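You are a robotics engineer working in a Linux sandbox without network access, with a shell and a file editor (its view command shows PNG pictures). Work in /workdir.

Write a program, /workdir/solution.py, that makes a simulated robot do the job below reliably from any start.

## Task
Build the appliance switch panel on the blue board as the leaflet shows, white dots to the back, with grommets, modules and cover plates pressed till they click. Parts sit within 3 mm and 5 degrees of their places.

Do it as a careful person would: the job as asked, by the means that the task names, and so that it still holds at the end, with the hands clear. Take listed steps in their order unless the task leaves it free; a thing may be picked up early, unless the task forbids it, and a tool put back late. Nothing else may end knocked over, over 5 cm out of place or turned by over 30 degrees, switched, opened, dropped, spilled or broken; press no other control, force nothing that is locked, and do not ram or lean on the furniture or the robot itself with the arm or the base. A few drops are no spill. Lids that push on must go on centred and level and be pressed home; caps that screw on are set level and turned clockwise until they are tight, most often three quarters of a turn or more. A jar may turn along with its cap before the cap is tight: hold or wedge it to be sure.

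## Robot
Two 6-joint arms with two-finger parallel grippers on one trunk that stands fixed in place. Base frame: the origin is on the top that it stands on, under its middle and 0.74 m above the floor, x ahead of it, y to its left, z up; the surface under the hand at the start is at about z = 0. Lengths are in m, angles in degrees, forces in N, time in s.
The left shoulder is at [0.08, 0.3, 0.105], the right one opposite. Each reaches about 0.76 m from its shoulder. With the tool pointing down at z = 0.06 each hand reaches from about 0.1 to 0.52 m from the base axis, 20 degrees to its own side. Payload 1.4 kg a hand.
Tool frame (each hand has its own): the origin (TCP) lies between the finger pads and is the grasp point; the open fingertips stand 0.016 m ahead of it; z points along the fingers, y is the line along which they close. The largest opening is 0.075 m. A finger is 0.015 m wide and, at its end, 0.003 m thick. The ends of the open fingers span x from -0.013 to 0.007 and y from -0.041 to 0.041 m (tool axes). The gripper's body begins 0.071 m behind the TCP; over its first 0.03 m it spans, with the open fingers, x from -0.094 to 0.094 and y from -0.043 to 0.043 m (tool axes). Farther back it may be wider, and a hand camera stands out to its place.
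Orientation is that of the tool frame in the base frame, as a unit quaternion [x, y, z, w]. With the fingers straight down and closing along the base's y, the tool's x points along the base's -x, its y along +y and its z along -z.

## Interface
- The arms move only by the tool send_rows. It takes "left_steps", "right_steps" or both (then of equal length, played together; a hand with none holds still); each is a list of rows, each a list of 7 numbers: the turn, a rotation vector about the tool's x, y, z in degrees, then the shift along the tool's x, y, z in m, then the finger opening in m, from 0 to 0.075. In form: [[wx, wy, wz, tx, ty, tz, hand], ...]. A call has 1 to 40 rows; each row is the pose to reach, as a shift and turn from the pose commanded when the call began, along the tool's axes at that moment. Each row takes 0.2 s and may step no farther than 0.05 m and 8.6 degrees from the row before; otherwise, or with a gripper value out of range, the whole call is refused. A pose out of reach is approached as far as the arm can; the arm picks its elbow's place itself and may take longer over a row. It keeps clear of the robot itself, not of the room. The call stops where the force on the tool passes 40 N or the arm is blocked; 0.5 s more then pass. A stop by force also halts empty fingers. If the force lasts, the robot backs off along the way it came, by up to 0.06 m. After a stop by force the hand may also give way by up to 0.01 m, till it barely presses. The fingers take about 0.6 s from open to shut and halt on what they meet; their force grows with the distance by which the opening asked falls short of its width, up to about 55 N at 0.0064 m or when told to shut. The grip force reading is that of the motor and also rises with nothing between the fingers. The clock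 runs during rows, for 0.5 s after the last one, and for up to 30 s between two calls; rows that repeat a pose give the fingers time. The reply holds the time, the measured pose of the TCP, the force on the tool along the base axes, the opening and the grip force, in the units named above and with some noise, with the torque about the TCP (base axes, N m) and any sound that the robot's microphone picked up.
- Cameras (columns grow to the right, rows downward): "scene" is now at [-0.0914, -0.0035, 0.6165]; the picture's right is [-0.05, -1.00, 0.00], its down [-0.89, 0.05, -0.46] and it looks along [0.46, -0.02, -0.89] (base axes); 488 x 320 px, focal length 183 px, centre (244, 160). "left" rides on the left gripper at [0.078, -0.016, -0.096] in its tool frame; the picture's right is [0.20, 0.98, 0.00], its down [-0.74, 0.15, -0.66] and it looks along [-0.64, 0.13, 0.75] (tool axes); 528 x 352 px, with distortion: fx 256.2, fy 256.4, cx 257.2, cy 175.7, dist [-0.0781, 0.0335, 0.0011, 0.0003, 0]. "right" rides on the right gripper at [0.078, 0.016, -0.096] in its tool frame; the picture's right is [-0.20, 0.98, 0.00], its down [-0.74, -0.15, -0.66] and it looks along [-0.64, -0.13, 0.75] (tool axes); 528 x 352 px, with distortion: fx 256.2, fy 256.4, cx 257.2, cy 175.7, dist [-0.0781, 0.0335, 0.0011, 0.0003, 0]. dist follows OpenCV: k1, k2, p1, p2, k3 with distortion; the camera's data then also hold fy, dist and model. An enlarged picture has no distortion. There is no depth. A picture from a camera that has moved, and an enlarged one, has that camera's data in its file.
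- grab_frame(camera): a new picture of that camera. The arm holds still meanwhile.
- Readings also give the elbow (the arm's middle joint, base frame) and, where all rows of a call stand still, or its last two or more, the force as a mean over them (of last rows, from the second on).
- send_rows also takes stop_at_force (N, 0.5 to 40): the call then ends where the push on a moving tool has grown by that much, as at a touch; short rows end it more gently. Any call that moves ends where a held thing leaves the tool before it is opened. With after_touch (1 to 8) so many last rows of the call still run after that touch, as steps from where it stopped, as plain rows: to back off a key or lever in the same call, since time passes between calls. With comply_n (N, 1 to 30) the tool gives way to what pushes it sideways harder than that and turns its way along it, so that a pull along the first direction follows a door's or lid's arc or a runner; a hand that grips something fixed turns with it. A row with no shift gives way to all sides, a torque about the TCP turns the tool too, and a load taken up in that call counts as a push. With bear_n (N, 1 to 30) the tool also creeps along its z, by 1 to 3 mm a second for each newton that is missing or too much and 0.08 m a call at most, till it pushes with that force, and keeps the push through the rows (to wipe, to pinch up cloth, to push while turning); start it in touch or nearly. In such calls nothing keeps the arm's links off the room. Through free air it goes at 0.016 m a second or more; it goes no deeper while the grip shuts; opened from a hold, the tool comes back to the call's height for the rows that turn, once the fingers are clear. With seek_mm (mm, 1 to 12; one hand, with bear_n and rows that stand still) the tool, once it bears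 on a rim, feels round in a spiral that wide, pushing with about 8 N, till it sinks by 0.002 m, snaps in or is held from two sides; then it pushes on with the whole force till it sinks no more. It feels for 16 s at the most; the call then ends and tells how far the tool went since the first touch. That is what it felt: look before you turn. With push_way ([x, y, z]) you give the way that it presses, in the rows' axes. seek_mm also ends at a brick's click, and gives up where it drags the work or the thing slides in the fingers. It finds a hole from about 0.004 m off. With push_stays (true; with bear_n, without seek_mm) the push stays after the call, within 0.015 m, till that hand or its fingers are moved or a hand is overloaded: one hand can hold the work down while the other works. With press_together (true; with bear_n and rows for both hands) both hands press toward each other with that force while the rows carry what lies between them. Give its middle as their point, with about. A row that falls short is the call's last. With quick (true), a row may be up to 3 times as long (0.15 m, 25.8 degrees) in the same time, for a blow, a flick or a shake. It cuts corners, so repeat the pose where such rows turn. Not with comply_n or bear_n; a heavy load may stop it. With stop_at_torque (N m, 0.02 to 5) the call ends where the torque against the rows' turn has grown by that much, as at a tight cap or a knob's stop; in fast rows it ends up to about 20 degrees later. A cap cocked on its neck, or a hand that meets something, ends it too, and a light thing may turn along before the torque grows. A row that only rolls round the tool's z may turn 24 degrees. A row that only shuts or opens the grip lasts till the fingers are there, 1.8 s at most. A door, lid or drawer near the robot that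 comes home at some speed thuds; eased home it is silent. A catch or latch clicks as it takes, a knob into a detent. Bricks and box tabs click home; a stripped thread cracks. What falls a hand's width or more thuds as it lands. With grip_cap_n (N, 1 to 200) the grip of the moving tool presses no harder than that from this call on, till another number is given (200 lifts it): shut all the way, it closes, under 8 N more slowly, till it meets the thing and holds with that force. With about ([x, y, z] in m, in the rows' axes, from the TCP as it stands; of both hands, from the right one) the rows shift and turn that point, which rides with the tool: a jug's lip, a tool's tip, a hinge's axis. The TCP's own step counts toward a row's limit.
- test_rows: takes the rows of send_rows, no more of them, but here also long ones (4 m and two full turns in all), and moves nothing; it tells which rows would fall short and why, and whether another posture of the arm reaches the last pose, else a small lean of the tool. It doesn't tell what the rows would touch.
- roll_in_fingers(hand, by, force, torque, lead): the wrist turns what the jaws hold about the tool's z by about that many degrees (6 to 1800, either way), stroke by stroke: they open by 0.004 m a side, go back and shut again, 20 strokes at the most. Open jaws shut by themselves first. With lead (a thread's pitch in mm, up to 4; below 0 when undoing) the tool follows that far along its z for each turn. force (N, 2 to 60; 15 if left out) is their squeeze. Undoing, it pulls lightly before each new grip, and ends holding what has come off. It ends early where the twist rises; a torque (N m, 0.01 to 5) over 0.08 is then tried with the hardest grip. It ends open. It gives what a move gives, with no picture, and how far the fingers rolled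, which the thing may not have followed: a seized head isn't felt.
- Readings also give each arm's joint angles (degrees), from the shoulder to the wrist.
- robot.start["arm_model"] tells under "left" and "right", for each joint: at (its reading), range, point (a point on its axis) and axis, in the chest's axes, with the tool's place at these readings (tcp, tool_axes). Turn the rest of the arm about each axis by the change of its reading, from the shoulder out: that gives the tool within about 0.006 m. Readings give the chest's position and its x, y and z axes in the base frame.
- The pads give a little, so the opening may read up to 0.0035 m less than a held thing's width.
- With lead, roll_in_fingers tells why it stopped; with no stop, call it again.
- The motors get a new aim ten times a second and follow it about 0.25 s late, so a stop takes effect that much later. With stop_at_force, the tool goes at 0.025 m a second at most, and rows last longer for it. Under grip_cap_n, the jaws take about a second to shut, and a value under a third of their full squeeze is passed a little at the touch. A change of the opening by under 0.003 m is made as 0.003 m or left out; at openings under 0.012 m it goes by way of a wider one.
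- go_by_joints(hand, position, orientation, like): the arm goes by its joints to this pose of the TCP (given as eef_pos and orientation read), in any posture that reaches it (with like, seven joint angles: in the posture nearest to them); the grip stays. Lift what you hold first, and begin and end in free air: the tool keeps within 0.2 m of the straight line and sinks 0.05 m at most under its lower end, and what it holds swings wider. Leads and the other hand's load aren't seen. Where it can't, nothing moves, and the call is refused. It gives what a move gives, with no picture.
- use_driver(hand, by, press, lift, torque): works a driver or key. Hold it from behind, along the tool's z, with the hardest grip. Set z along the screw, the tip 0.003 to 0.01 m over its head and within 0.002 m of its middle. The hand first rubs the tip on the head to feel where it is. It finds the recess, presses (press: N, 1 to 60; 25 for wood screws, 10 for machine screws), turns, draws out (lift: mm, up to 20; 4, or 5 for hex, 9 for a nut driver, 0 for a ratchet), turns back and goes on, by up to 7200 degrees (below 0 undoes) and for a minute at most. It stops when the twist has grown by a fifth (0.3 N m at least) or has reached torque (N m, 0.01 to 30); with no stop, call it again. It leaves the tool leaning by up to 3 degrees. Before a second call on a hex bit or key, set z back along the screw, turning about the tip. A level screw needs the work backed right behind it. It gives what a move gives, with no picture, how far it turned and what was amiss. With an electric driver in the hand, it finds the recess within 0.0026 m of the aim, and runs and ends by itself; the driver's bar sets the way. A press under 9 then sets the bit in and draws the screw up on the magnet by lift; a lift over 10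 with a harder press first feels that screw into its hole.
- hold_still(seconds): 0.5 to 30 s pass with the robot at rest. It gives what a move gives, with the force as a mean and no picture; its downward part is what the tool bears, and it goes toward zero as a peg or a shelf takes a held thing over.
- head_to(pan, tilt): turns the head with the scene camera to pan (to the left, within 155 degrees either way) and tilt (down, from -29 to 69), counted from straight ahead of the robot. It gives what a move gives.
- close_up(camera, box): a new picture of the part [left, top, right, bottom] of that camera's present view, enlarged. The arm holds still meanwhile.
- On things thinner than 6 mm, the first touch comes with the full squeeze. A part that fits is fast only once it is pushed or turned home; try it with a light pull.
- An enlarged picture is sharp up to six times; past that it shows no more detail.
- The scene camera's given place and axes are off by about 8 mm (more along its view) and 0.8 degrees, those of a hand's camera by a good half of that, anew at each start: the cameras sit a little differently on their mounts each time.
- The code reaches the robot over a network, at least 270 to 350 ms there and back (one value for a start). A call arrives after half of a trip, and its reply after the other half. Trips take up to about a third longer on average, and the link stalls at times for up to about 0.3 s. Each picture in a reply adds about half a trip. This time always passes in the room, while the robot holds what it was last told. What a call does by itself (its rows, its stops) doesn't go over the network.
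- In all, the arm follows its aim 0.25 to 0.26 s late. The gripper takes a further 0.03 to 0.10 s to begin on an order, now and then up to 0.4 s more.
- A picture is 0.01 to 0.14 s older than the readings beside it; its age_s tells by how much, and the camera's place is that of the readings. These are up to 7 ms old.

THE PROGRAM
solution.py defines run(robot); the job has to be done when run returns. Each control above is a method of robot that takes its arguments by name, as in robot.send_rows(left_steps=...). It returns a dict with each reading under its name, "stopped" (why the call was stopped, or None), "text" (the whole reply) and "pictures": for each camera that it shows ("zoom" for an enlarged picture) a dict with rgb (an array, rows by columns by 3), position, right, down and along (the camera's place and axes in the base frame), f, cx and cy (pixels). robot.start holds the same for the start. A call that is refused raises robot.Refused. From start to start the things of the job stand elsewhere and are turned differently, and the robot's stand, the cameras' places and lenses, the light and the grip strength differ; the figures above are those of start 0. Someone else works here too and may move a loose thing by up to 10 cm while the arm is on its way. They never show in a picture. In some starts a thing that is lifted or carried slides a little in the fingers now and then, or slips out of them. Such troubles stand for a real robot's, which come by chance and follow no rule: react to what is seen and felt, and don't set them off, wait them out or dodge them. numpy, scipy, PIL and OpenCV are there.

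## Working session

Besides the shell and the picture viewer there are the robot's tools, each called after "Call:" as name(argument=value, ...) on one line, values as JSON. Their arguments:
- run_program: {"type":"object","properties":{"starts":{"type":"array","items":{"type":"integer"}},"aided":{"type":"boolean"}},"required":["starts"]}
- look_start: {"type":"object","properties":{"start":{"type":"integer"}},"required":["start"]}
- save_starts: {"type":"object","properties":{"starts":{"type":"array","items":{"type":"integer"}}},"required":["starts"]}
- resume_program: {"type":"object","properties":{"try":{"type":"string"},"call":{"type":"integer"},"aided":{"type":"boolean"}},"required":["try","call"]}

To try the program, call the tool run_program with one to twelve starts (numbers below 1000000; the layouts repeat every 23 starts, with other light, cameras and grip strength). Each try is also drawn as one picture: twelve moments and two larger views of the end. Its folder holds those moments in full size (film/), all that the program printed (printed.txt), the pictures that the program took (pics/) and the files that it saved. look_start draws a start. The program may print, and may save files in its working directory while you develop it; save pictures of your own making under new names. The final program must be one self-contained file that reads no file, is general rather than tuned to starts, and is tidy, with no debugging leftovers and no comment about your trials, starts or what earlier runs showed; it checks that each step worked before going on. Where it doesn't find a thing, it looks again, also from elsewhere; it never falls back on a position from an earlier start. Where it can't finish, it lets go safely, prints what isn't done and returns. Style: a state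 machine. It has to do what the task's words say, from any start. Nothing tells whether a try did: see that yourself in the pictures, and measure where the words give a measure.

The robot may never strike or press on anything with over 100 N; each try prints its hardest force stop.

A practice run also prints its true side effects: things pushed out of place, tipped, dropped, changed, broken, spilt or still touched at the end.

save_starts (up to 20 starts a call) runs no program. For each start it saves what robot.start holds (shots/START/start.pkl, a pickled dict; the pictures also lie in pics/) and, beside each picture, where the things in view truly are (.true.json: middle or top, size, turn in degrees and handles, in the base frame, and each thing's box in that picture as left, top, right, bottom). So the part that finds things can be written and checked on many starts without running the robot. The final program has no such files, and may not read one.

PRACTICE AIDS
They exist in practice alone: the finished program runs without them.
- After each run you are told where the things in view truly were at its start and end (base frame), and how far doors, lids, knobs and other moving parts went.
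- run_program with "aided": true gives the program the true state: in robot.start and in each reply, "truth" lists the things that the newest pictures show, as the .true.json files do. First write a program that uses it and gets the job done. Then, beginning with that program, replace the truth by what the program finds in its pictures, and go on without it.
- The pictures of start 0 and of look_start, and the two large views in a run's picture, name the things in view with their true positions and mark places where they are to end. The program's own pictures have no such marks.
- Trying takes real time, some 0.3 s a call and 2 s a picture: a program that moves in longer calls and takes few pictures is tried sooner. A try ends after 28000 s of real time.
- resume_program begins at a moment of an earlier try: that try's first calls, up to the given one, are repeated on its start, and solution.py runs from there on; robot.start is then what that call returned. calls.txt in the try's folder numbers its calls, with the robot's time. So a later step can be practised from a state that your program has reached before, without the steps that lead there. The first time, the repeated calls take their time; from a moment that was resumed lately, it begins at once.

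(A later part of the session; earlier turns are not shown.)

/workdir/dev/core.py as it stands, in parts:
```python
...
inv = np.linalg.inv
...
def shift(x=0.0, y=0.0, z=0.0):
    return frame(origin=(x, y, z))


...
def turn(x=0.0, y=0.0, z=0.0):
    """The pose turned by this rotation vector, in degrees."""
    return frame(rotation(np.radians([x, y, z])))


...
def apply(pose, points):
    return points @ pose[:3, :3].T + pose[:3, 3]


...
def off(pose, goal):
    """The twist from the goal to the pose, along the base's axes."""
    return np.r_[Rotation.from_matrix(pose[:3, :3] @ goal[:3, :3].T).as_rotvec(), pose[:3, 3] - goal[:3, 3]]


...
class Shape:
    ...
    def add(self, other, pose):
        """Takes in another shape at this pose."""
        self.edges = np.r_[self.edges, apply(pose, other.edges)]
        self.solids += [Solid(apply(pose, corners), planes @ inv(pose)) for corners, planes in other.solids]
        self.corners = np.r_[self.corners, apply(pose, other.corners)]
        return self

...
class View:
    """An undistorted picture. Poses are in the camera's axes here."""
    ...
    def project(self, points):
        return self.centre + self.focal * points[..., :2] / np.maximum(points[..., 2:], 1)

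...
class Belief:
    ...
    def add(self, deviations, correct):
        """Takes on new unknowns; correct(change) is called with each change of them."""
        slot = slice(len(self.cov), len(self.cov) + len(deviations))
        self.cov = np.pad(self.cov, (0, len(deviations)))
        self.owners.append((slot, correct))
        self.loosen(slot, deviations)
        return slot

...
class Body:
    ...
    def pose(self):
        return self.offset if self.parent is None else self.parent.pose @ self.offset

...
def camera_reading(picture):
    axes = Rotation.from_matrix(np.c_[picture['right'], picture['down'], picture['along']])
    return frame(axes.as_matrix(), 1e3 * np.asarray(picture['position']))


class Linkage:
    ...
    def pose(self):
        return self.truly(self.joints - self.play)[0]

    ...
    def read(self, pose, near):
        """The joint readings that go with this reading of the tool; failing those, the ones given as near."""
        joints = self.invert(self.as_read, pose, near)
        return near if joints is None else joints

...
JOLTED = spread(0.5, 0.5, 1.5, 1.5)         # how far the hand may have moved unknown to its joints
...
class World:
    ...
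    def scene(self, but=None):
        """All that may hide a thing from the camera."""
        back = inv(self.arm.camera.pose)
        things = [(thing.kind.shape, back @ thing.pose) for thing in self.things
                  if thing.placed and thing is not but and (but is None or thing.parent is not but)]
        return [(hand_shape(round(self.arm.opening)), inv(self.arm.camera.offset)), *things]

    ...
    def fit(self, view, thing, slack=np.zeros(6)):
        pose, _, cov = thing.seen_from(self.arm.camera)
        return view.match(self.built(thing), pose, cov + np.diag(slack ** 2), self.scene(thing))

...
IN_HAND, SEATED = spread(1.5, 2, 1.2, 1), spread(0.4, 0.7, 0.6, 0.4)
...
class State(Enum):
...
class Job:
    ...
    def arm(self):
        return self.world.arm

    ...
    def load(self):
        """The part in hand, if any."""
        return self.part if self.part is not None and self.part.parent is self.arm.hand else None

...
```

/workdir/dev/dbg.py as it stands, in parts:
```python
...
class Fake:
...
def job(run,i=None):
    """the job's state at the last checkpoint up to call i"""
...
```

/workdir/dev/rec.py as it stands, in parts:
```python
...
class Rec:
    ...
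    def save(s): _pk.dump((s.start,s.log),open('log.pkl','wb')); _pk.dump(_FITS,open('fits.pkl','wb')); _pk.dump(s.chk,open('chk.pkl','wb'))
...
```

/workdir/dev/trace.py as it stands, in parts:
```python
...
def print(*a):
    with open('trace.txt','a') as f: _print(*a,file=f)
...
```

```bash
cd /workdir/dev; export OMP_NUM_THREADS=1; cat > x8.py <<'E'
from dbg import *
import re,core
for s in sys.argv[1:]:
    run='035_start'+s; T=open('/workdir/runs/'+run+'/trace.txt').read()
    for m in re.finditer(r'\[(\d+) t\d+\] choose \n(?:.*\n){0,1}?\[\d+ t\d+\] approach brass cover at .*lean \d+\n',T):
        i=int(m[1]); J=job(run,i); F=Fake(run); F.i=i; F.Refused=KeyError
        J.robot=J.fitter.robot=J.helper.robot=F; k=len(J.fitted)-15; y=J.fitted[2+k]; tr=J.world.track; out=[]
        def track(view,thing,slack):
            r=tr(view,thing,slack)
            if thing is J.board:
                a,b=J.world.fit(view,y),J.world.fit(view,y,SEATED+JOLTED)
                out.append('%.2f/%.2f sh%.2f %s'%(a.support,b.support,a.share,(off(J.arm.camera.pose@a.pose,y.pose)*U)[3:5].round(1)))
            return r
        J.world.track=track; st=State.CHOOSE
        try:
            while st is not State.PRESS: st=getattr(J,st.name.lower())()
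        except Exception as e: out.append(str(e))
        print(s,'BF'[k],' | '.join(out))
E
timeout 550 python3 x8.py 101 106 108 109 102
```

```text
101 B 0.87/0.89 sh0.07 [0. 0.] | 0.88/0.90 sh0.08 [-0.  0.] | 0.86/0.87 sh0.08 [0. 0.] | 0.99/0.99 sh0.08 [-0.  0.] | the brass cover has jammed
101 F 0.92/0.91 sh0.11 [-0. -0.] | 0.92/0.97 sh0.09 [0.3 0. ] | 0.90/0.97 sh0.09 [ 0.2 -0. ] | 0.60/0.00 sh0.09 [0.2 0. ] | the brass cover has jammed
106 B 0.75/0.83 sh0.25 [ 0.1 -0.2] | 0.82/0.78 sh0.23 [ 0.1 -0.1] | 0.92/0.80 sh0.22 [ 0. -0.] | 0.00/0.86 sh0.00 [0. 0.] | the brass cover has jammed
106 F 0.81/0.86 sh0.09 [0.3 0. ] | 0.94/0.96 sh0.09 [0. 0.] | 0.95/0.97 sh0.09 [-0.  0.] | 0.82/0.95 sh0.09 [-0. -0.] | the brass cover has jammed
108 B 0.81/0.86 sh0.23 [-0.2  0.1] | 0.79/0.84 sh0.23 [-0.1  0. ] | 0.90/0.88 sh0.14 [-0.2  0.1] | 0.93/0.94 sh0.07 [-0.1  0. ] | the brass cover has jammed
108 F 0.78/0.82 sh0.08 [ 0.5 -0.3] | 0.85/0.86 sh0.08 [ 0.4 -0.2] | 0.93/0.94 sh0.09 [ 0.1 -0.1] | 0.00/0.00 sh0.00 [0. 0.]
109 B 0.72/0.76 sh0.09 [0.3 0. ] | 0.74/0.84 sh0.09 [-0.  0.] | 0.68/0.84 sh0.09 [-0.2  0. ] | 0.00/0.00 sh0.00 [0. 0.] | the brass cover has jammed
109 F 0.83/0.93 sh0.11 [0.4 0.1] | 0.86/0.95 sh0.08 [ 0.3 -0. ] | 0.88/0.94 sh0.09 [ 0.2 -0. ] | 0.00/0.00 sh0.00 [ 0. -0.]
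102 B 0.69/0.75 sh0.08 [ 0.2 -0. ] | 0.71/0.77 sh0.08 [0. 0.] | 0.74/0.00 sh0.08 [-0.1  0. ] | 0.00/0.00 sh0.00 [0. 0.]
102 F 0.78/0.81 sh0.23 [-0.  -0.3] | 0.80/0.70 sh0.20 [-0.2 -0.1] | 0.81/0.84 sh0.19 [-0.1 -0.1] | 0.81/0.86 sh0.17 [-0.  -0.1] | 0.00/0.00 sh0.00 [-0. -0.]
```

```bash
cd /workdir/dev; cat leaf2.py | head -30; ls ../shots | tr '\n' ' '; ls ../pics | grep -i leaf; sed -n 1,94p ../src/20_shapes.py
```

```text
from dbg import *
from scipy.optimize import least_squares
p=pickle.load(open('/workdir/shots/4/start.pkl','rb'))['pictures']['scene']; v=View(p); C=camera_reading(p)
obs=np.array([(37,444),(496,355),(199,402),(347,374),(175,300),(331,272),(145,178),(315,148),(113,42),(292,13)])/5+(170,10)-.4
def pts(q):
    x,y,yaw,t,W,c,m,h=q; S=np.array([(-W/2,0),(W/2,0)]+[(s*c,m+i*h) for i in range(4) for s in(-1,1)])
    return apply(inv(C)@shift(x,y,2)@turn(z=yaw)@turn(x=90-t),np.c_[S,0*S[:,0]])
r=least_squares(lambda q:(v.project(pts(q))-obs).ravel(),[550,-150,-90,20,420,66,10,100]); print(r.x,np.abs(r.fun).max())
x,y,yaw,t,W,c,m,h=r.x; T=inv(C)@shift(x,y,2)@turn(z=yaw)@turn(x=90-t)
X,Y=np.meshgrid(np.arange(-240,240,1.),np.arange(440,-30,-1.)); im=cv2.remap(p['rgb'],v.project(apply(T,np.stack([X,Y,0*X],-1))).astype(np.float32),None,cv2.INTER_CUBIC)
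for y in range(0,440,50): im[440-y,::5]=(255,0,0)
from PIL import Image; Image.fromarray(im).save('/workdir/pics/m.png')
0 1 10 11 12 13 14 15 16 17 18 19 2 3 4 5 6 7 8 9 # ---------------------------------------------------------------- shapes

Solid = namedtuple('Solid', 'corners planes')


class Shape:
    """The edges of a thing and the convex solids that hide what lies behind it.

    Its x axis points right and its y axis to the back; z = 0 is its underside.
    """

    def __init__(self):
        self.edges = np.zeros((0, 2, 3))
        self.solids = []
        self.corners = np.zeros((0, 3))

    @property
    def extent(self):
        """Half its width and half its length."""
        return np.abs(self.corners[:, :2]).max(0)

    @property
    def small(self):
        return self.extent.max() < 30

    @property
    def cell(self):
        """The grain at which it is looked for."""
        return 1.25 if self.small else 2.5

    @property
    def middle(self):
        return np.array([0, 0, self.corners[:, 2].max() / 2])

    @property
    def radius(self):
        return norm(self.corners - self.middle, axis=1).max()

    def path(self, *points):
        self.edges = np.r_[self.edges, np.stack([points[:-1], points[1:]], 1)]
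        return self

    def rect(self, width, length, z, x=0.0, y=0.0):
        points = rectangle(width, length, z, x, y)
        return self.path(*points, points[0])

    def ring(self, diameter, z, x=0.0, y=0.0):
        points = circle(diameter, z, x, y)
        return self.path(*points, points[0])

    def solid(self, *rings):
        points = np.concatenate(rings)
        self.solids.append(Solid(points, np.unique(ConvexHull(points).equations.round(6), axis=0)))
        self.corners = np.r_[self.corners, points]
        return self

    def box(self, width, length, low, high, x=0.0, y=0.0):
        return self.solid(rectangle(width, length, low, x, y), rectangle(width, length, high, x, y))

    def outline(self, width, length, low, high, y=0.0):
        for foot in rectangle(width, length, low, 0, y):
            self.path(foot, foot + (0, 0, high - low))
        return self.rect(width, length, low, y=y).rect(width, length, high, y=y)

    def block(self, width, length, low, high):
        return self.outline(width, length, low, high).box(width, length, low, high)

    def walls(self, outer, inner, low, high, y=0.0):
        for side in (-1, 1):
            self.box((outer[0] - inner[0]) / 2, outer[1], low, high, side * (outer[0] + inner[0]) / 4, y)
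            self.box(outer[0], (outer[1] - inner[1]) / 2, low, high, 0, y + side * (outer[1] + inner[1]) / 4)
        return self

    def add(self, other, pose):
        """Takes in another shape at this pose."""
        self.edges = np.r_[self.edges, apply(pose, other.edges)]
        self.solids += [Solid(apply(pose, corners), planes @ inv(pose)) for corners, planes in other.solids]
        self.corners = np.r_[self.corners, apply(pose, other.corners)]
        return self

    def distance(self, points):
        """About how far each point lies outside the shape."""
        return np.min([(points @ planes[:, :3].T + planes[:, 3]).max(1) for _, planes in self.solids], 0)


def rectangle(width, length, z, x=0.0, y=0.0):
    return np.array([(x + i * width / 2, y + j * length / 2, z) for i, j in ((-1, -1), (1, -1), (1, 1), (-1, 1))])


def circle(diameter, z, x=0.0, y=0.0, count=24):
    angle = np.arange(count) * 2 * np.pi / count
    radius = diameter / 2 * (1 + (np.pi / count) ** 2 / 3)
    return np.c_[x + radius * np.cos(angle), y + radius * np.sin(angle), np.full(count, z)]
```

```bash
cd /workdir; sed -n 1,127p src/30_vision.py; sed -n 176,210p src/30_vision.py
```

```text
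# ---------------------------------------------------------------- vision

Match = namedtuple('Match', 'pose twist cov support share')
GUESSES = np.random.default_rng(0).normal(size=(3000, 6)) * np.linspace(0, 1.4, 3000)[:, None] ** 0.5


def warped(image, mapping, size):
    return cv2.warpPerspective(image, mapping, size, borderValue=[np.nan] * 3, flags=cv2.INTER_LINEAR | cv2.WARP_INVERSE_MAP)


def edge_field(image):
    """For each pixel the cosine and sine of twice its slope's direction; they fade where there is no edge."""
    gx, gy = (np.nan_to_num(cv2.Sobel(image, cv2.CV_32F, *order, scale=1 / 8)) for order in ((1, 0), (0, 1)))
    return np.stack([gx * gx - gy * gy, 2 * gx * gy], -1).sum(2) / ((gx * gx + gy * gy).sum(2)[..., None] + 25)


def balance(slopes):
    """Weights for edge points that give those across a thing as much say as those along it."""
    telling = slopes[:, 3:5] ** 2 / (slopes[:, 3:] ** 2).sum(1, keepdims=True)
    weights = (telling / (telling.sum(0) + 0.05 * len(slopes))).sum(1) + 0.2 / len(slopes)
    return weights / weights.sum()


def misfit(seen, colours, glare_cost=0.1):
    """How far what is seen is from each of these colours, in the light and with the glare that suit best."""
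    light = np.arange(0.7, 1.5, 0.05).reshape(-1, 1, 1)
    rest = seen - light * colours
    glare = rest.mean(2, keepdims=True).clip(0, 0.7)
    return (norm(rest - glare, axis=2) + glare_cost * glare[..., 0]).min(0)


class View:
    """An undistorted picture. Poses are in the camera's axes here."""

    def __init__(self, picture):
        self.rgb = picture['rgb']
        self.focal = picture['f']
        self.centre = np.array([picture['cx'], picture['cy']]) - 0.5
        self.lens = np.array([[self.focal, 0, self.centre[0]], [0, self.focal, self.centre[1]], [0, 0, 1]])
        self.size = np.array(self.rgb.shape[1::-1])
        self.image = cv2.GaussianBlur(16 * np.sqrt(self.rgb.astype(np.float32) + 8), (0, 0), 0.7)

    def project(self, points):
        return self.centre + self.focal * points[..., :2] / np.maximum(points[..., 2:], 1)

    def hidden(self, points, scene):
        """Which points lie behind one of the scene's (shape, pose)."""
        x, y = self.project(points).T
        hidden = np.zeros(len(points), bool)
        for shape, pose in scene:
            for corners, planes in shape.solids:
                outline = self.project(apply(pose, corners))
                (left, top), (right, bottom) = outline.min(0), outline.max(0)
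                near = np.flatnonzero((x > left) & (x < right) & (y > top) & (y < bottom) & ~hidden)
                if len(near):
                    planes = planes @ inv(pose)
                    slope = 1e-9 - planes[:, :3] @ points[near].T
                    crossing = 1 - (0.12 + planes[:, 3:]) / slope
                    hidden[near] = np.where(slope < 0, crossing, 0).max(0).clip(0) < np.where(slope > 0, crossing, 1).min(0).clip(max=1)
        return hidden

    def shows(self, points, scene):
        """Which points lie in the picture, with none of the scene's (shape, pose) before them."""
        pixels = self.project(points)
        seen = ((pixels > 3) & (pixels < self.size - 4)).all(1) & (points[:, 2] > 20)
        seen[seen] = ~self.hidden(points[seen], scene)
        return seen

    def samples(self, shape, pose, scene):
        """Points on the edges in sight, the edges' normals in the picture, and the share that is in sight."""
        ends = apply(pose, shape.edges)
        gap = max(4.0, 1.2 * self.focal / max(pose[2, 3], 50))
        length = norm(self.project(ends[:, 1]) - self.project(ends[:, 0]), axis=1)
        count = np.floor(np.minimum(length / gap, 200) + np.arange(len(ends)) * 0.618 % 1).astype(int)
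        edge = np.repeat(np.arange(len(ends)), count)
        along = (np.arange(len(edge)) - np.repeat(np.cumsum(count) - count, count) + 0.5) / count[edge]
        direction = ends[edge, 1] - ends[edge, 0]
        points = ends[edge, 0] + direction * along[:, None]
        facing = ~self.hidden(points, [(shape, pose)])
        points, direction = points[facing], direction[facing]
        seen = self.shows(points, scene)
        tangent = self.project(points + 1e-3 * direction) - self.project(points)
        tangent /= norm(tangent, axis=1, keepdims=True) + 1e-12
        return points[seen], (tangent[:, ::-1] * (-1, 1))[seen], seen.sum() / max(len(seen), 1)

    def slopes(self, points, normals, pose):
        """How far each edge point moves along its normal, in pixels, with a twist of the thing."""
        depth = points[:, 2:]
        push = np.c_[normals, -(normals * points[:, :2] / depth).sum(1)] * self.focal / depth @ pose[:3, :3]
        return np.c_[np.cross(apply(inv(pose), points), push), push]

    def contrast(self, points, normals, reach):
        """The offsets along each normal, in half pixels, and the picture's contrast across it there."""
        offsets = np.arange(-2 * reach - 2, 2 * reach + 3) / 2
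        profile = 0
        for aside in (-1.5, 0, 1.5):
            middle = self.project(points) + aside * normals[:, ::-1] * (1, -1)
            grid = (middle[:, None] + offsets[:, None] * normals[:, None]).astype(np.float32)
            profile = profile + cv2.remap(self.image, grid, None, cv2.INTER_CUBIC, borderMode=cv2.BORDER_REPLICATE)
        return offsets[1:-1], np.sqrt(((profile[:, 2:] - profile[:, :-2]) ** 2).mean(2)) / 3

    def edges(self, points, normals, reach):
        """The offsets of the contrast's peaks along each normal, and how clear each is (0 to 1)."""
        offsets, contrast = self.contrast(points, normals, reach)
        left, middle, right = contrast[:, :-2], contrast[:, 1:-1], contrast[:, 2:]
        peak = (middle > left) & (middle >= right)
        fine = 0.25 * (left - right) / np.minimum(left + right - 2 * middle, -1e-6)
        return offsets[1:-1] + fine * peak, peak * middle ** 2 / (middle ** 2 + 3)

    def guess(self, shape, pose, cov, scene):
        """The pose within this uncertainty whose edges fall best on the picture's."""
        points, normals, _ = self.samples(shape, pose, scene)
        if len(points) < 12:
            return pose
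        some = slice(None, None, len(points) // 250 + 1)
        twists = GUESSES @ np.linalg.cholesky(cov).T
        slopes = self.slopes(points[some], normals[some], pose)
        moves = slopes @ twists.T
        reach = int(min(3 * moves.std() + 4, 80))
        _, clear = self.edges(points[some], normals[some], reach)
        blur = max(2.0, 0.4 * moves.std())
        clear = cv2.dilate(clear.astype(np.float32), np.ones((1, int(blur) | 1), np.uint8))
        clear = np.pad(cv2.GaussianBlur(clear, (0, 1), blur / 2), ((0, 0), (1, 1)))
        index = np.clip(np.rint(2 * moves).astype(int) + 2 * reach + 1, 0, clear.shape[1] - 1)
        score = balance(slopes) @ np.take_along_axis(clear, index, 1) - 0.004 * (GUESSES ** 2).sum(1)
        return pose @ from_twist(twists[score.argmax()])

        if min(len(patch), len(mat)) < 4:
            return None
        ratio = self.colour(patch) / (self.colour(mat) + 1)
        misfits = misfit(ratio, np.array([COLOURS[name] for name in kind.colours]))
        return kind.colours[np.argmin(misfits)] if min(misfits) < 0.16 else None

    def spot(self, camera, kind, area):
        """Poses on the table, within the area, at which the picture shows something like this kind's face."""
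        edges = kind.face.edges
        radius = norm(edges[..., :2], axis=2).max()
        cell, (pitch, least) = kind.shape.cell, (10, 0.45) if kind.shape.small else (4, 0.35)
        plane = inv(camera) @ shift(*area[0], edges[0, 0, 2]) @ np.diag([cell, cell, 1, 1])
        size = tuple(((area[1] - area[0]) / cell).astype(int).tolist())
        field = cv2.split(cv2.GaussianBlur(edge_field(warped(self.image, self.lens @ plane[:3, [0, 1, 3]], size)), (0, 0), 0.7))

        pairs = [(a + (b - a) * t, b - a) for a, b in edges for t in np.arange(0.5, norm(b - a)) / norm(b - a)]
        points, ways = (np.array(column) @ (1, 1j, 0) for column in zip(*pairs))
        half = int(radius / cell) + 2
        yaws = np.arange(0, 1 if kind is GROMMET else 180, pitch)
        best, turned = np.zeros_like(field)
        for yaw in yaws:
            spun = np.exp(1j * yaw * DEG)
            cells = np.rint(points * spun / cell + half * (1 + 1j))
            kernel = np.zeros((2 * half + 1,) * 2, complex)
            np.add.at(kernel, (cells.imag.astype(int), cells.real.astype(int)), -(ways * spun / np.abs(ways)) ** 2 / len(ways))
            score = cv2.filter2D(field[0], -1, kernel.real) + cv2.filter2D(field[1], -1, kernel.imag)
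            turned[score > best] = yaw
            best = np.maximum(best, score)
        peaks = np.argwhere((best == cv2.dilate(best, np.ones((15, 15), np.uint8))) & (best > least))
        peaks = sorted(peaks.tolist(), key=lambda peak: -best[tuple(peak)])
        return [inv(camera) @ shift(*(area[0] + cell * np.array([column, row]))) @ turn(z=turned[row, column] - 180)
                for row, column in peaks[:30]]
```

```bash
cd /workdir/dev; export OMP_NUM_THREADS=1; cat > x9.py <<'E'
from dbg import *
ims=[]
for d in sorted(glob.glob('/workdir/runs/03[345]*')):
    run=d.split('/')[-1]; s=int(run.split('start')[1])%23
    if s in [i[0] for i in ims]: continue
    try: J=job(run,130)
    except Exception as e: continue
    if not J.world.stand.found: continue
    f=sorted(glob.glob(d+'/pics/*scene.png'))
    st=pickle.load(open(d+'/log.pkl','rb'))[0]; p=st['pictures']['scene']; v=View(p); C=camera_reading(p)
    T=inv(C)@J.world.stand.pose@shift(z=2)@turn(x=60)
    X,Y=np.meshgrid(np.arange(-215,215,1.25),np.arange(190,0,-1.25))
    ims.append((s,cv2.remap(p['rgb'],v.project(apply(T,np.stack([X,Y,0*X],-1))).astype(np.float32),None,cv2.INTER_CUBIC)))
ims.sort(key=lambda i:i[0]); print([i[0] for i in ims]); A=[i[1] for i in ims]
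while len(A)%4: A.append(0*A[0])
from PIL import Image; Image.fromarray(np.vstack([np.hstack(A[i:i+4]) for i in range(0,len(A),4)])).save('/workdir/pics/m.png')
E
python3 x9.py
```

```text
[0, 1, 2, 3, 4, 5, 6, 7, 8, 9, 10, 11, 12, 13, 14, 15, 16, 17, 18, 19]
```

View /workdir/pics/m.png

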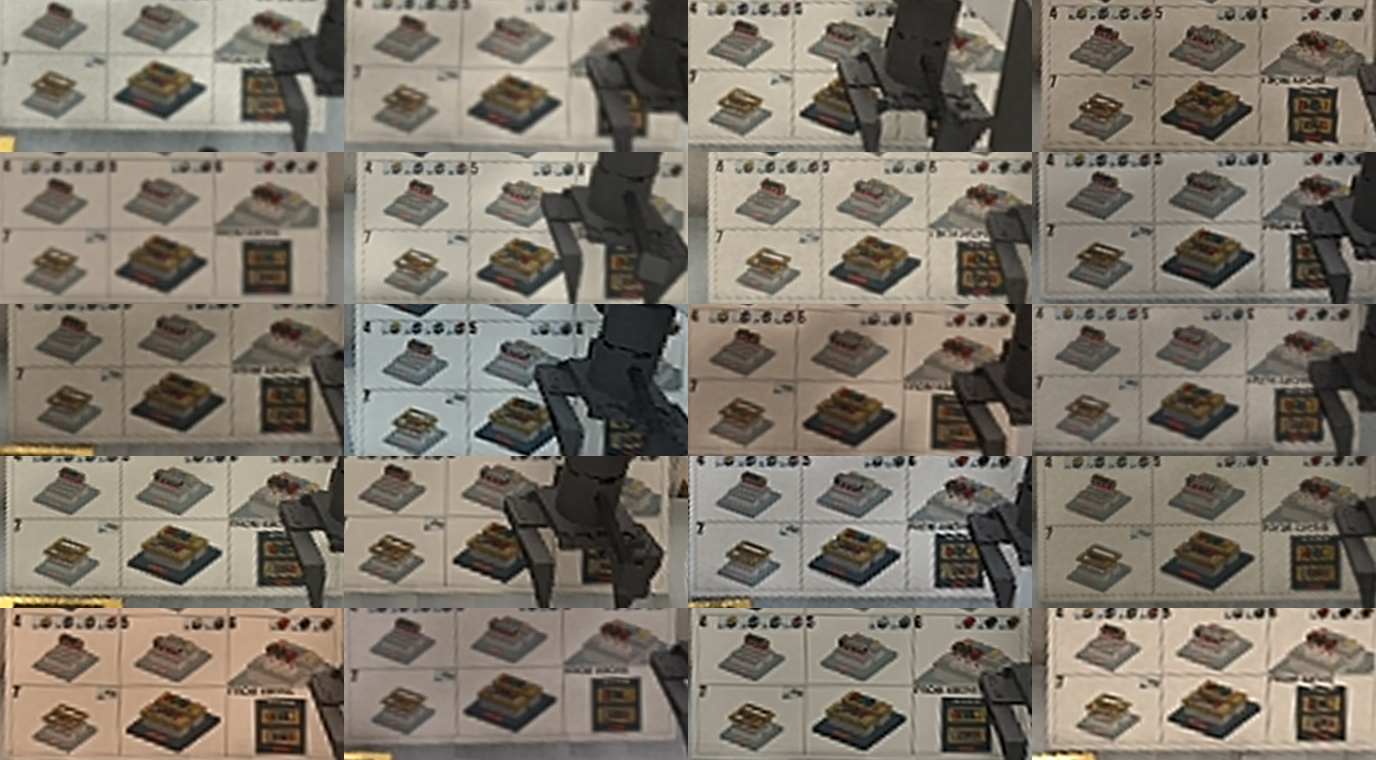

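```bash
cd /workdir; cat src/35_fallen.py; python3 -m pyflakes dev/core.py 2>&1 | head; awk 'length>120' dev/core.py | wc -l; awk 'length>130' dev/core.py | wc -l
```

```text
# ---------------------------------------------------------------- vision for fallen parts

SPAN = 20           # how many cells round a place a fallen part is looked for
RANGE = 280.0       # the usual distance from the camera

# poses: of a shape about its middle; rows: for each, its edges over a square of cells; half: that square's half side;
# full: the evidence of the usual pose when all its edges show.
Aspects = namedtuple('Aspects', 'poses rows half full')
Lead = namedtuple('Lead', 'score pose match')
CLEAR, FAINT = 1.7, 1.42        # scores of leads


def evidence(places, ways):
    """Weights for edge points, given as complex numbers; those that one line in a picture could match count less."""
    gaps = (places[:, None] - places) * ways.conj()
    alike = ((ways[:, None] * ways.conj()) ** 2).real.clip(0) * np.exp(-(gaps.real / 2) ** 2 - np.abs(gaps.imag) / 12)
    weights = alike.sum(1) ** -0.5
    return weights / np.sqrt(weights @ alike @ weights + 1e-9)


def thinned(points, normals):
    some = slice(None, None, len(points) // 200 + 1)
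    return points[some], normals[some] @ (1, 1j)


@cache
def aspects(shape):
    """A shape as seen from all sides."""
    half = int(shape.radius / shape.cell) + 3
    side = 2 * half + 1
    eye = View(dict(rgb=np.zeros((3 * side, 3 * side, 3)), f=3 * RANGE / shape.cell, cx=1.5 * side, cy=1.5 * side))
    poses, rows, totals = [], [], []
    for index, z in enumerate(np.linspace(-0.99, 0.99, 120)):
        bearing = index * 0.618 % 1 * np.pi         # every part looks much the same after half a turn
        pose = inv(facing(np.r_[np.sqrt(1 - z * z) * np.array([np.cos(bearing), np.sin(bearing)]), z])) @ shift(*-shape.middle)
        points, ways = thinned(*eye.samples(shape, raised(pose, RANGE), [])[:2])
        places = (eye.project(points) - eye.centre) @ (1, 1j) / 3
        weights = evidence(places, ways)
        totals.append(weights.sum())
        for roll in range(0, 360, 10 if shape.small else 5):
            spun = np.exp(1j * roll * DEG)
            cells = np.rint(places * spun + half * (1 + 1j))
            columns = 2 * np.clip(cells.imag * side + cells.real, 0, side * side - 1).astype(int)
            values = weights * (ways * spun) ** 2
            rows.append(sparse.csr_matrix((np.r_[values.real, values.imag], np.r_[columns, columns + 1], [0, 2 * len(ways)]),
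                                          (1, 2 * side * side), np.float32))
            poses.append(turn(z=roll) @ pose)
    return Aspects(poses, sparse.vstack(rows, 'csr'), half, np.percentile(totals, 75))


@cache
def skin(shape):
    """Points all over a shape's faces, and the faces' normals."""
    random, rows = np.random.default_rng(0), []
    for corners, _ in shape.solids:
        hull = ConvexHull(corners)
        for triangle, plane in zip(corners[hull.simplices], hull.equations):
            count = random.poisson(norm(np.cross(*triangle[1:] - triangle[0])) / (4 * shape.cell) ** 2)
            rows += [np.r_[point, plane[:3]] for point in random.dirichlet((1, 1, 1), count) @ triangle]
    return np.hsplit(np.array(rows), 2)


class Patch:
    """The edges round a place in a picture, as seen head on, less those of the known things."""

    def __init__(self, view, shape, place, known):
        self.shape, self.aspects = shape, aspects(shape)
        self.aim, self.focal, self.half = facing(place), norm(place) / shape.cell, self.aspects.half + SPAN
        rays = self.aim[:3, :3] @ inv([[self.focal, 0, self.half], [0, self.focal, self.half], [0, 0, 1]])
        image = cv2.GaussianBlur(view.image, (0, 0), 0.4 * view.focal / self.focal)
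        field = edge_field(warped(image, view.lens @ rays, (2 * self.half + 1,) * 2)) @ (1, 1j)
        explained, (cells, ways) = np.zeros_like(field), self.cells(known[0], known[1] @ (1, 1j))
        np.add.at(explained, cells, ways ** 2)
        field *= 1 - (12 * (field * blurred(explained, 1.2).conj()).real / (np.abs(field) + 1e-6)).clip(0, 1)
        self.field = blurred(field, 0.8).astype(np.complex64)

    def cells(self, points, ways):
        """The rows and columns on which these edge points fall, and the ways of those that do."""
        points = apply(inv(self.aim), points)
        cells = np.rint(self.focal * points[:, :2] / points[:, 2:] + self.half).astype(int)
        inside = ((cells >= 0) & (cells <= 2 * self.half)).all(1)
        return (cells[inside, 1], cells[inside, 0]), ways[inside]

    def score(self, points, normals):
        (y, x), ways = self.cells(*thinned(points, normals))
        return evidence(x + 1j * y, ways) @ (self.field[y, x] * ways.conj() ** 2).real / self.aspects.full

    def sightings(self, count):
        """The likeliest poses of the shape here, each with its score."""
        poses, rows, half, full = self.aspects
        places = 2 * np.argwhere(cv2.blur(np.abs(self.field), (half, half))[half:-half:2, half:-half:2] > 0.12)
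        if not len(places):
            return []
        windows = np.array([self.field[y:y + 2 * half + 1, x:x + 2 * half + 1].ravel() for y, x in places])
        scores = rows @ windows.view(np.float32).T / full
        found = []
        for aspect in np.argsort(-scores.max(1))[:count]:
            y, x = places[scores[aspect].argmax()] - SPAN
            found.append((scores[aspect].max(), self.aim @ shift(*self.shape.cell * np.array([x, y, self.focal])) @ poses[aspect]))
        return found


def blurred(field, sigma):
    return cv2.GaussianBlur(field.real, (0, 0), sigma) + 1j * cv2.GaussianBlur(field.imag, (0, 0), sigma)


class Relief:
    """The height of the known things all over the table, by the millimetre."""

    def __init__(self, things):
        self.heights = np.zeros(np.ptp(AREA, axis=0).astype(int)[::-1], np.float32)
        solids = [apply(thing.pose, solid.corners) for thing in things for solid in thing.kind.shape.solids]
        for corners in sorted(solids, key=lambda corners: corners[:, 2].max()):
            cv2.fillConvexPoly(self.heights, cv2.convexHull((corners[:, :2] - AREA[0]).astype(np.int32)), corners[:, 2].max())
        self.widened = cv2.dilate(self.heights, np.ones((9, 9), np.uint8))

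    def gaps(self, points, heights):
        cells = np.clip((points[..., :2] - AREA[0]).astype(int), 0, np.array(heights.shape[::-1]) - 1)
        return points[..., 2] - heights[cells[..., 1], cells[..., 0]]

    def landed(self, shape, pose, eye):
        """The pose, moved along the line of sight to where the shape meets what lies below."""
        points, normals = skin(shape)
        middle = apply(pose, shape.middle)
        moves = np.outer(np.arange(0, 130, 2) - middle[2], (eye - middle) / (eye - middle)[2])
        gaps = np.percentile(self.gaps(apply(pose, points - 3 * normals) + moves[:, None], self.heights), 2, axis=1)
        return shift(*moves[np.argmin(np.abs(gaps - 3) + 0.25 * np.abs(moves[:, 2]))]) @ pose

    def unrest(self, shape, pose):
        """By how many mm the shape, at this pose, fails to be propped up from all sides."""
        points = apply(pose, np.r_[skin(shape)[0], shape.corners])
        gaps = self.gaps(points, self.widened)
        props = points[gaps < max(gaps.min(), 0) + 3 * shape.cell] - apply(pose, shape.middle)
        return max(gaps.min() - 4, 0) + max(-points[:, 2].min() - 6, 0) + max(-(props @ circle(2, 0).T).max(0).min(), 0)


class Hunt:
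    """The search for a fallen part, which may lie anywhere and any way up, from where the arm stands."""

    def __init__(self, world, part):
        self.arm, self.part, self.shape = world.arm, part, part.kind.shape
        self.view = self.arm.snap()
        world.review(self.view)
        self.camera = self.arm.camera.pose
        self.scene = world.scene() + [(ARM_FOOT, inv(self.camera) @ shift(*self.arm.linkage.base))]
        self.relief = Relief([thing for thing in world.things if thing.placed and thing is not world.stand])
        spots = self.grid(25, 0)
        self.mat = self.view.colour(spots[self.view.shows(spots, self.scene)])

    def grid(self, step, z):
        """Points all over the table, in the camera's axes."""
        xs, ys = (np.arange(*ends + step / 2, step) for ends in AREA.T)
        return apply(inv(self.camera), np.array([(x, y, z) for x in xs for y in ys]))

    def known(self, view):
        """The edge points of the known things, and their normals."""
        samples = [view.samples(*item, [other for other in self.scene if other is not item])[:2] for item in self.scene]
        return [np.concatenate(column) for column in zip(*samples)]

    def likeness(self, pose):
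        """How well the colours in the picture suit the part at this pose, from 0 to 1."""
        points, normals = skin(self.shape)
        tops, names = zip(*self.part.kind.coats, (np.inf, self.part.colour))
        colours = np.array([COLOURS[name] for name in names])[np.searchsorted(tops, points[:, 2] - 0.01 * normals[:, 2])]
        points, normals = apply(pose, points), normals @ pose[:3, :3].T
        front = ~self.view.hidden(points, [(self.shape, pose)]) & ((normals * points).sum(1) < -0.25 * norm(points, axis=1))
        seen = front & self.view.shows(points, self.scene[:1])
        light = 0.45 + 0.35 * (normals[seen] @ self.camera[2, :3]).clip(0)
        ratios = self.view.rgb[self.view.pixels(points[seen])] / self.mat / light[:, None]
        return (1 - misfit(ratios, colours[seen], glare_cost=0.3) / 0.3).clip(0).sum() / (front.sum() + 2)

    def odds(self, pose):
        """What speaks for this pose, apart from the edges: its colours, its standing or resting, and its nearness."""
        place = self.camera @ pose
        standing = 0.08 * np.exp(-(tilt(place) / 6) ** 2)
        unrest = min(self.relief.unrest(self.shape, place) / (20 * self.shape.cell), 0.5)
        way = min(norm((apply(place, self.shape.middle) - self.part.middle)[:2]) / 1500, 0.15) * self.part.seen
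        return self.likeness(pose) + standing - unrest - way

    def rated(self, sightings):
        """The sightings, each brought to rest and rated, the best first."""
        rated = []
        for score, pose in sightings:
            landed = inv(self.camera) @ self.relief.landed(self.shape, self.camera @ pose, self.camera[:3, 3])
            rated.append((score + 0.4 * self.odds(landed) - abs(np.log(landed[2, 3] / pose[2, 3])) / 2, landed))
        return sorted(rated, key=lambda sighting: -sighting[0])

    def places(self):
        """The likeliest places, the best first."""
        known, step = self.known(self.view), 2 * SPAN * self.shape.cell
        low, high = self.grid(step, 15), self.grid(step, 62)
        high = high[[self.relief.gaps(apply(self.camera, point) + circle(step, 0), self.relief.heights).min() < 45 for point in high]]
        places = np.r_[low, high]
        large = [(shape, pose) for shape, pose in self.scene[1:] if not shape.small]
        places = places[self.view.shows(places, large) & (norm(places, axis=1) < 1.6 * RANGE)]
        best = []
        for _, pose in self.rated(sum((Patch(self.view, self.shape, place, known).sightings(12) for place in places), [])):
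            place = apply(pose, self.shape.middle)
            if all(norm(place - other) > 20 * self.shape.cell for other in best):
                best.append(place)
        return best

    def leads(self, place, hints=()):
        """What an enlarged picture of this place shows."""
        view = self.arm.snap(apply(self.camera @ shift(*place), circle(3 * self.shape.radius, 0)))
        patch = Patch(view, self.shape, place, self.known(view))

        def refined(pose):
            if self.part.kind is YOKE and tilt(self.camera @ pose) > 90:        # its two faces look alike
                pose = pose @ shift(z=YOKE_TOP) @ turn(x=180)
            cov, eye = np.diag(spread(5, 5, self.shape.cell, self.shape.cell) ** 2), inv(pose)[:3, 3] - self.shape.middle
            cov[3:, 3:] += np.outer(eye, eye) * 0.025 ** 2
            about = adjoint(shift(*self.shape.middle))
            match = view.match(self.shape, pose, about @ cov @ about.T, self.scene)
            edges = match.support * match.share ** 0.5 + patch.score(*view.samples(self.shape, match.pose, self.scene)[:2])
            return Lead(edges + self.odds(match.pose), self.camera @ match.pose, match)

        poses = [pose for _, pose in self.rated(patch.sightings(150))[:14]]
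        leads = sorted(map(refined, [*poses, *hints]), key=lambda lead: -lead.score)
        return leads + [refined(lead.match.pose @ turn(z=yaw)) for lead in leads[:3] for yaw in (0, 180)]

    def best(self, hints):
        """The best few leads, all different, from the likeliest places and from these poses; the very best first."""
        hints = [inv(self.camera) @ hint for hint in hints]
        leads = [lead for place in self.places()[:3] for lead in self.leads(place)]
        for place in (apply(hint, self.shape.middle) for hint in hints[:1]):
            if self.view.shows(place[None], self.scene[:1]).all():
                leads += self.leads(place, hints)
        best, least = [], max([FAINT] + [lead.score - 0.2 for lead in leads])
        for lead in sorted(leads, key=lambda lead: -lead.score):
            if lead.score > least and not any(agree(self.shape, lead, other, 6) for other in best):
                best.append(lead)
        return best


def agree(shape, first, second, degrees=12):
    """Whether two leads show the shape at the same place and the same way up."""
    between = inv(first.pose) @ second.pose
    return norm(apply(between, shape.middle) - shape.middle) < 12 and tilt(between) < degrees
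python3.13: No module named pyflakes
42
6
```

```bash
cd /workdir; awk 'length>120 {print FILENAME":"FNR": "$0}' src/*.py | sed 's/src\///; s/\.py//' ; python3 - <<'E'
import ast,collections,re
s=open('/workdir/dev/core.py').read(); t=ast.parse(s)
c=collections.Counter(re.findall(r'\w+',s))
names=set()
for n in ast.walk(t):
    if isinstance(n,(ast.FunctionDef,ast.ClassDef)): names.add(n.name)
    if isinstance(n,ast.Name) and isinstance(n.ctx,ast.Store): names.add(n.id)
    if isinstance(n,ast.Attribute) and isinstance(n.ctx,ast.Store): names.add(n.attr)
    if isinstance(n,ast.alias): names.add(n.asname or n.name)
print([n for n in names if c[n]<2])
for f in ast.walk(t):
    if isinstance(f,ast.FunctionDef):
        st={n.id for n in ast.walk(f) if isinstance(n,ast.Name) and isinstance(n.ctx,ast.Store)}|{a.arg for a in f.args.args}; ld={n.id for n in ast.walk(f) if isinstance(n,ast.Name) and isinstance(n.ctx,ast.Load)}
        if st-ld-{'_'}: print(f.name,st-ld-{'_'})
E
```

```text
20_shapes:135:     shape = Shape().outline(152, 59, 0, COVER_TOP).rect(*WINDOW, COVER_TOP).rect(*WINDOW, 12.2).outline(146, 53, 0, 12.2)
20_shapes:144:     sheet = Shape().rect(420, 297, 0, y=148.5).rect(400, 256, 0, y=138).rect(133.3, 256, 0, y=138).rect(400, 85.3, 0, y=138)
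20_shapes:148:     return Shape().add(sheet, leaning).solid(apply(leaning, rectangle(420, 297, 0, y=148.5)), rectangle(420, 170, 0, y=85))
25_parts:9: Kind = namedtuple('Kind', 'name shape face patch colours top waist grip hover entry seat clicks bar host coats to_find to_keep',
25_parts:39:              patch(34.8, (-6, 0, 6), (-11, 0, 11)), ('grey',), 34.8, grip=28, coats=(MODULE_BODY,), to_find=0.66, **MODULE_FIT)
25_parts:43: CARRIER = Kind('carrier', Shape().block(13.9, 24.5, 1.7, 12.6).rect(11, 21.5, 0).box(11, 21.5, 0, 1.7).block(18.5, 28.3, 12.6, 22),
25_parts:45:                waist=(18.5, 28.3), grip=16, hover=97, entry=FUSE.seat + 35, seat=FUSE.seat + 35 - 12.6, clicks=False, host=FUSE,
30_vision:8:     return cv2.warpPerspective(image, mapping, size, borderValue=[np.nan] * 3, flags=cv2.INTER_LINEAR | cv2.WARP_INVERSE_MAP)
30_vision:59:                     hidden[near] = np.where(slope < 0, crossing, 0).max(0).clip(0) < np.where(slope > 0, crossing, 1).min(0).clip(max=1)
30_vision:189:         field = cv2.split(cv2.GaussianBlur(edge_field(warped(self.image, self.lens @ plane[:3, [0, 1, 3]], size)), (0, 0), 0.7))
30_vision:200:             np.add.at(kernel, (cells.imag.astype(int), cells.real.astype(int)), -(ways * spun / np.abs(ways)) ** 2 / len(ways))
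35_fallen:35:         pose = inv(facing(np.r_[np.sqrt(1 - z * z) * np.array([np.cos(bearing), np.sin(bearing)]), z])) @ shift(*-shape.middle)
35_fallen:45:             rows.append(sparse.csr_matrix((np.r_[values.real, values.imag], np.r_[columns, columns + 1], [0, 2 * len(ways)]),
35_fallen:99:             found.append((scores[aspect].max(), self.aim @ shift(*self.shape.cell * np.array([x, y, self.focal])) @ poses[aspect]))
35_fallen:114:             cv2.fillConvexPoly(self.heights, cv2.convexHull((corners[:, :2] - AREA[0]).astype(np.int32)), corners[:, 2].max())
35_fallen:164:         colours = np.array([COLOURS[name] for name in names])[np.searchsorted(tops, points[:, 2] - 0.01 * normals[:, 2])]
35_fallen:166:         front = ~self.view.hidden(points, [(self.shape, pose)]) & ((normals * points).sum(1) < -0.25 * norm(points, axis=1))
35_fallen:192:         high = high[[self.relief.gaps(apply(self.camera, point) + circle(step, 0), self.relief.heights).min() < 45 for point in high]]
35_fallen:197:         for _, pose in self.rated(sum((Patch(self.view, self.shape, place, known).sightings(12) for place in places), [])):
35_fallen:211:             cov, eye = np.diag(spread(5, 5, self.shape.cell, self.shape.cell) ** 2), inv(pose)[:3, 3] - self.shape.middle
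35_fallen:215:             edges = match.support * match.share ** 0.5 + patch.score(*view.samples(self.shape, match.pose, self.scene)[:2])
50_arm:39:         self.home = frame(Rotation.from_matrix(np.transpose(model['tool_axes'])).as_matrix(), 1e3 * (model['tcp'] + chest))
50_arm:104:         if joints is not None and (np.abs(joints - self.limits.mean(1)) < np.ptp(self.limits, axis=1) / 2 - margin * DEG).all():
60_world:127:         seeds = [shift(x + ahead, y + aside) @ turn(z=-90) for ahead in range(140, 320, 25) for aside in range(-160, 121, 28)]
60_world:137:         thing.observe(self.arm.camera, match._replace(cov=match.cov + np.diag(spread(1, 0.3, 2, 2) ** 2) * (thing is self.stand)))
60_world:141:         """Takes a lead for how a fallen part lies; it is no longer fallen if it stands on the table and shows its face."""
60_world:147:             self.identify(part.kind, inv(camera.pose) @ shift(*part.middle[:2]) @ turn(z=heading(part.pose) % 180 - 180))
60_world:153:         return [thing for thing in self.things if not (thing.found or thing.fallen) and (kind is None or thing.kind is kind)]
70_planner:21:     """The ways to hold a standing part, with its width between the fingers, the best first; the easy ones are upright."""
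70_planner:33:     """The boxes by which a part can be held any way up: for each its pose, with y from finger to finger, and its size."""
70_planner:40:         boxes += [(shift(end * (x - COVER_WALL) / 2) @ turn(z=90), (y, COVER_WALL, z)) for end in (-1, 1) if kind is COVER]
70_planner:45:     """As holds, for a part that lies at this pose. The best need little lean to take it and to right it, and bite deep."""
70_planner:58:     """The poses in which a part held so can meet the table: upright, or on a corner with neither finger over the other."""
70_planner:127:         poses = [linkage.lifted(before, rise) for rise in (96, 64, 32, 16, 0)] + [linkage.lifted(tool, rise) for rise in (0, 16, 32)]
70_planner:158:             if grip.width in kind.waist and lean_of(grip.hold) < 21 and -2.3 < apply(grip.hold, TIPS)[2] - kind.grip < 3.5:
70_planner:172:                 if norm(self.arm.linkage.outward(pose)) > CLOSE_IN and self.clearance(pose, rim, obstacles, floor=-np.inf) > room:
70_planner:224:         poses = [place @ turn(z=np.arctan2(y, x) / DEG + side) @ turn(x=180) @ shift(*-IN_VIEW) for side in (90, 270, 180, 135, 225)]
70_planner:233:         return leg + [leg[-1] - (0, back, 0, 0, 0, 0) for back in np.radians([5, 10, 15, 20]) if leg[-1][1] - back > -35 * DEG]
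70_planner:236:         """The joint readings that lead up, and those that lead across and down to this pose of the hand or these readings."""
70_planner:245:             return all(self.clearance(arm.linkage.truly(joints)[0], spheres, obstacles, floor=30) > room for joints in scattered)
70_planner:251:                 heights = ([i for i, joints in enumerate(leg) if free([joints], obstacles, room)] for leg in (ups, downs))
80_job:227:                 plan = part.found and planner.plan(part, rotated(planner.grips(part), self.misses ** 2), seat_of(step), fitter)
['align', 'release', '__str__', 'finish', 'recover', 'swap', 'check', 'let_go', 'approach', 'hunt', 'give_up', 'prepare']
gaps {'self'}
```

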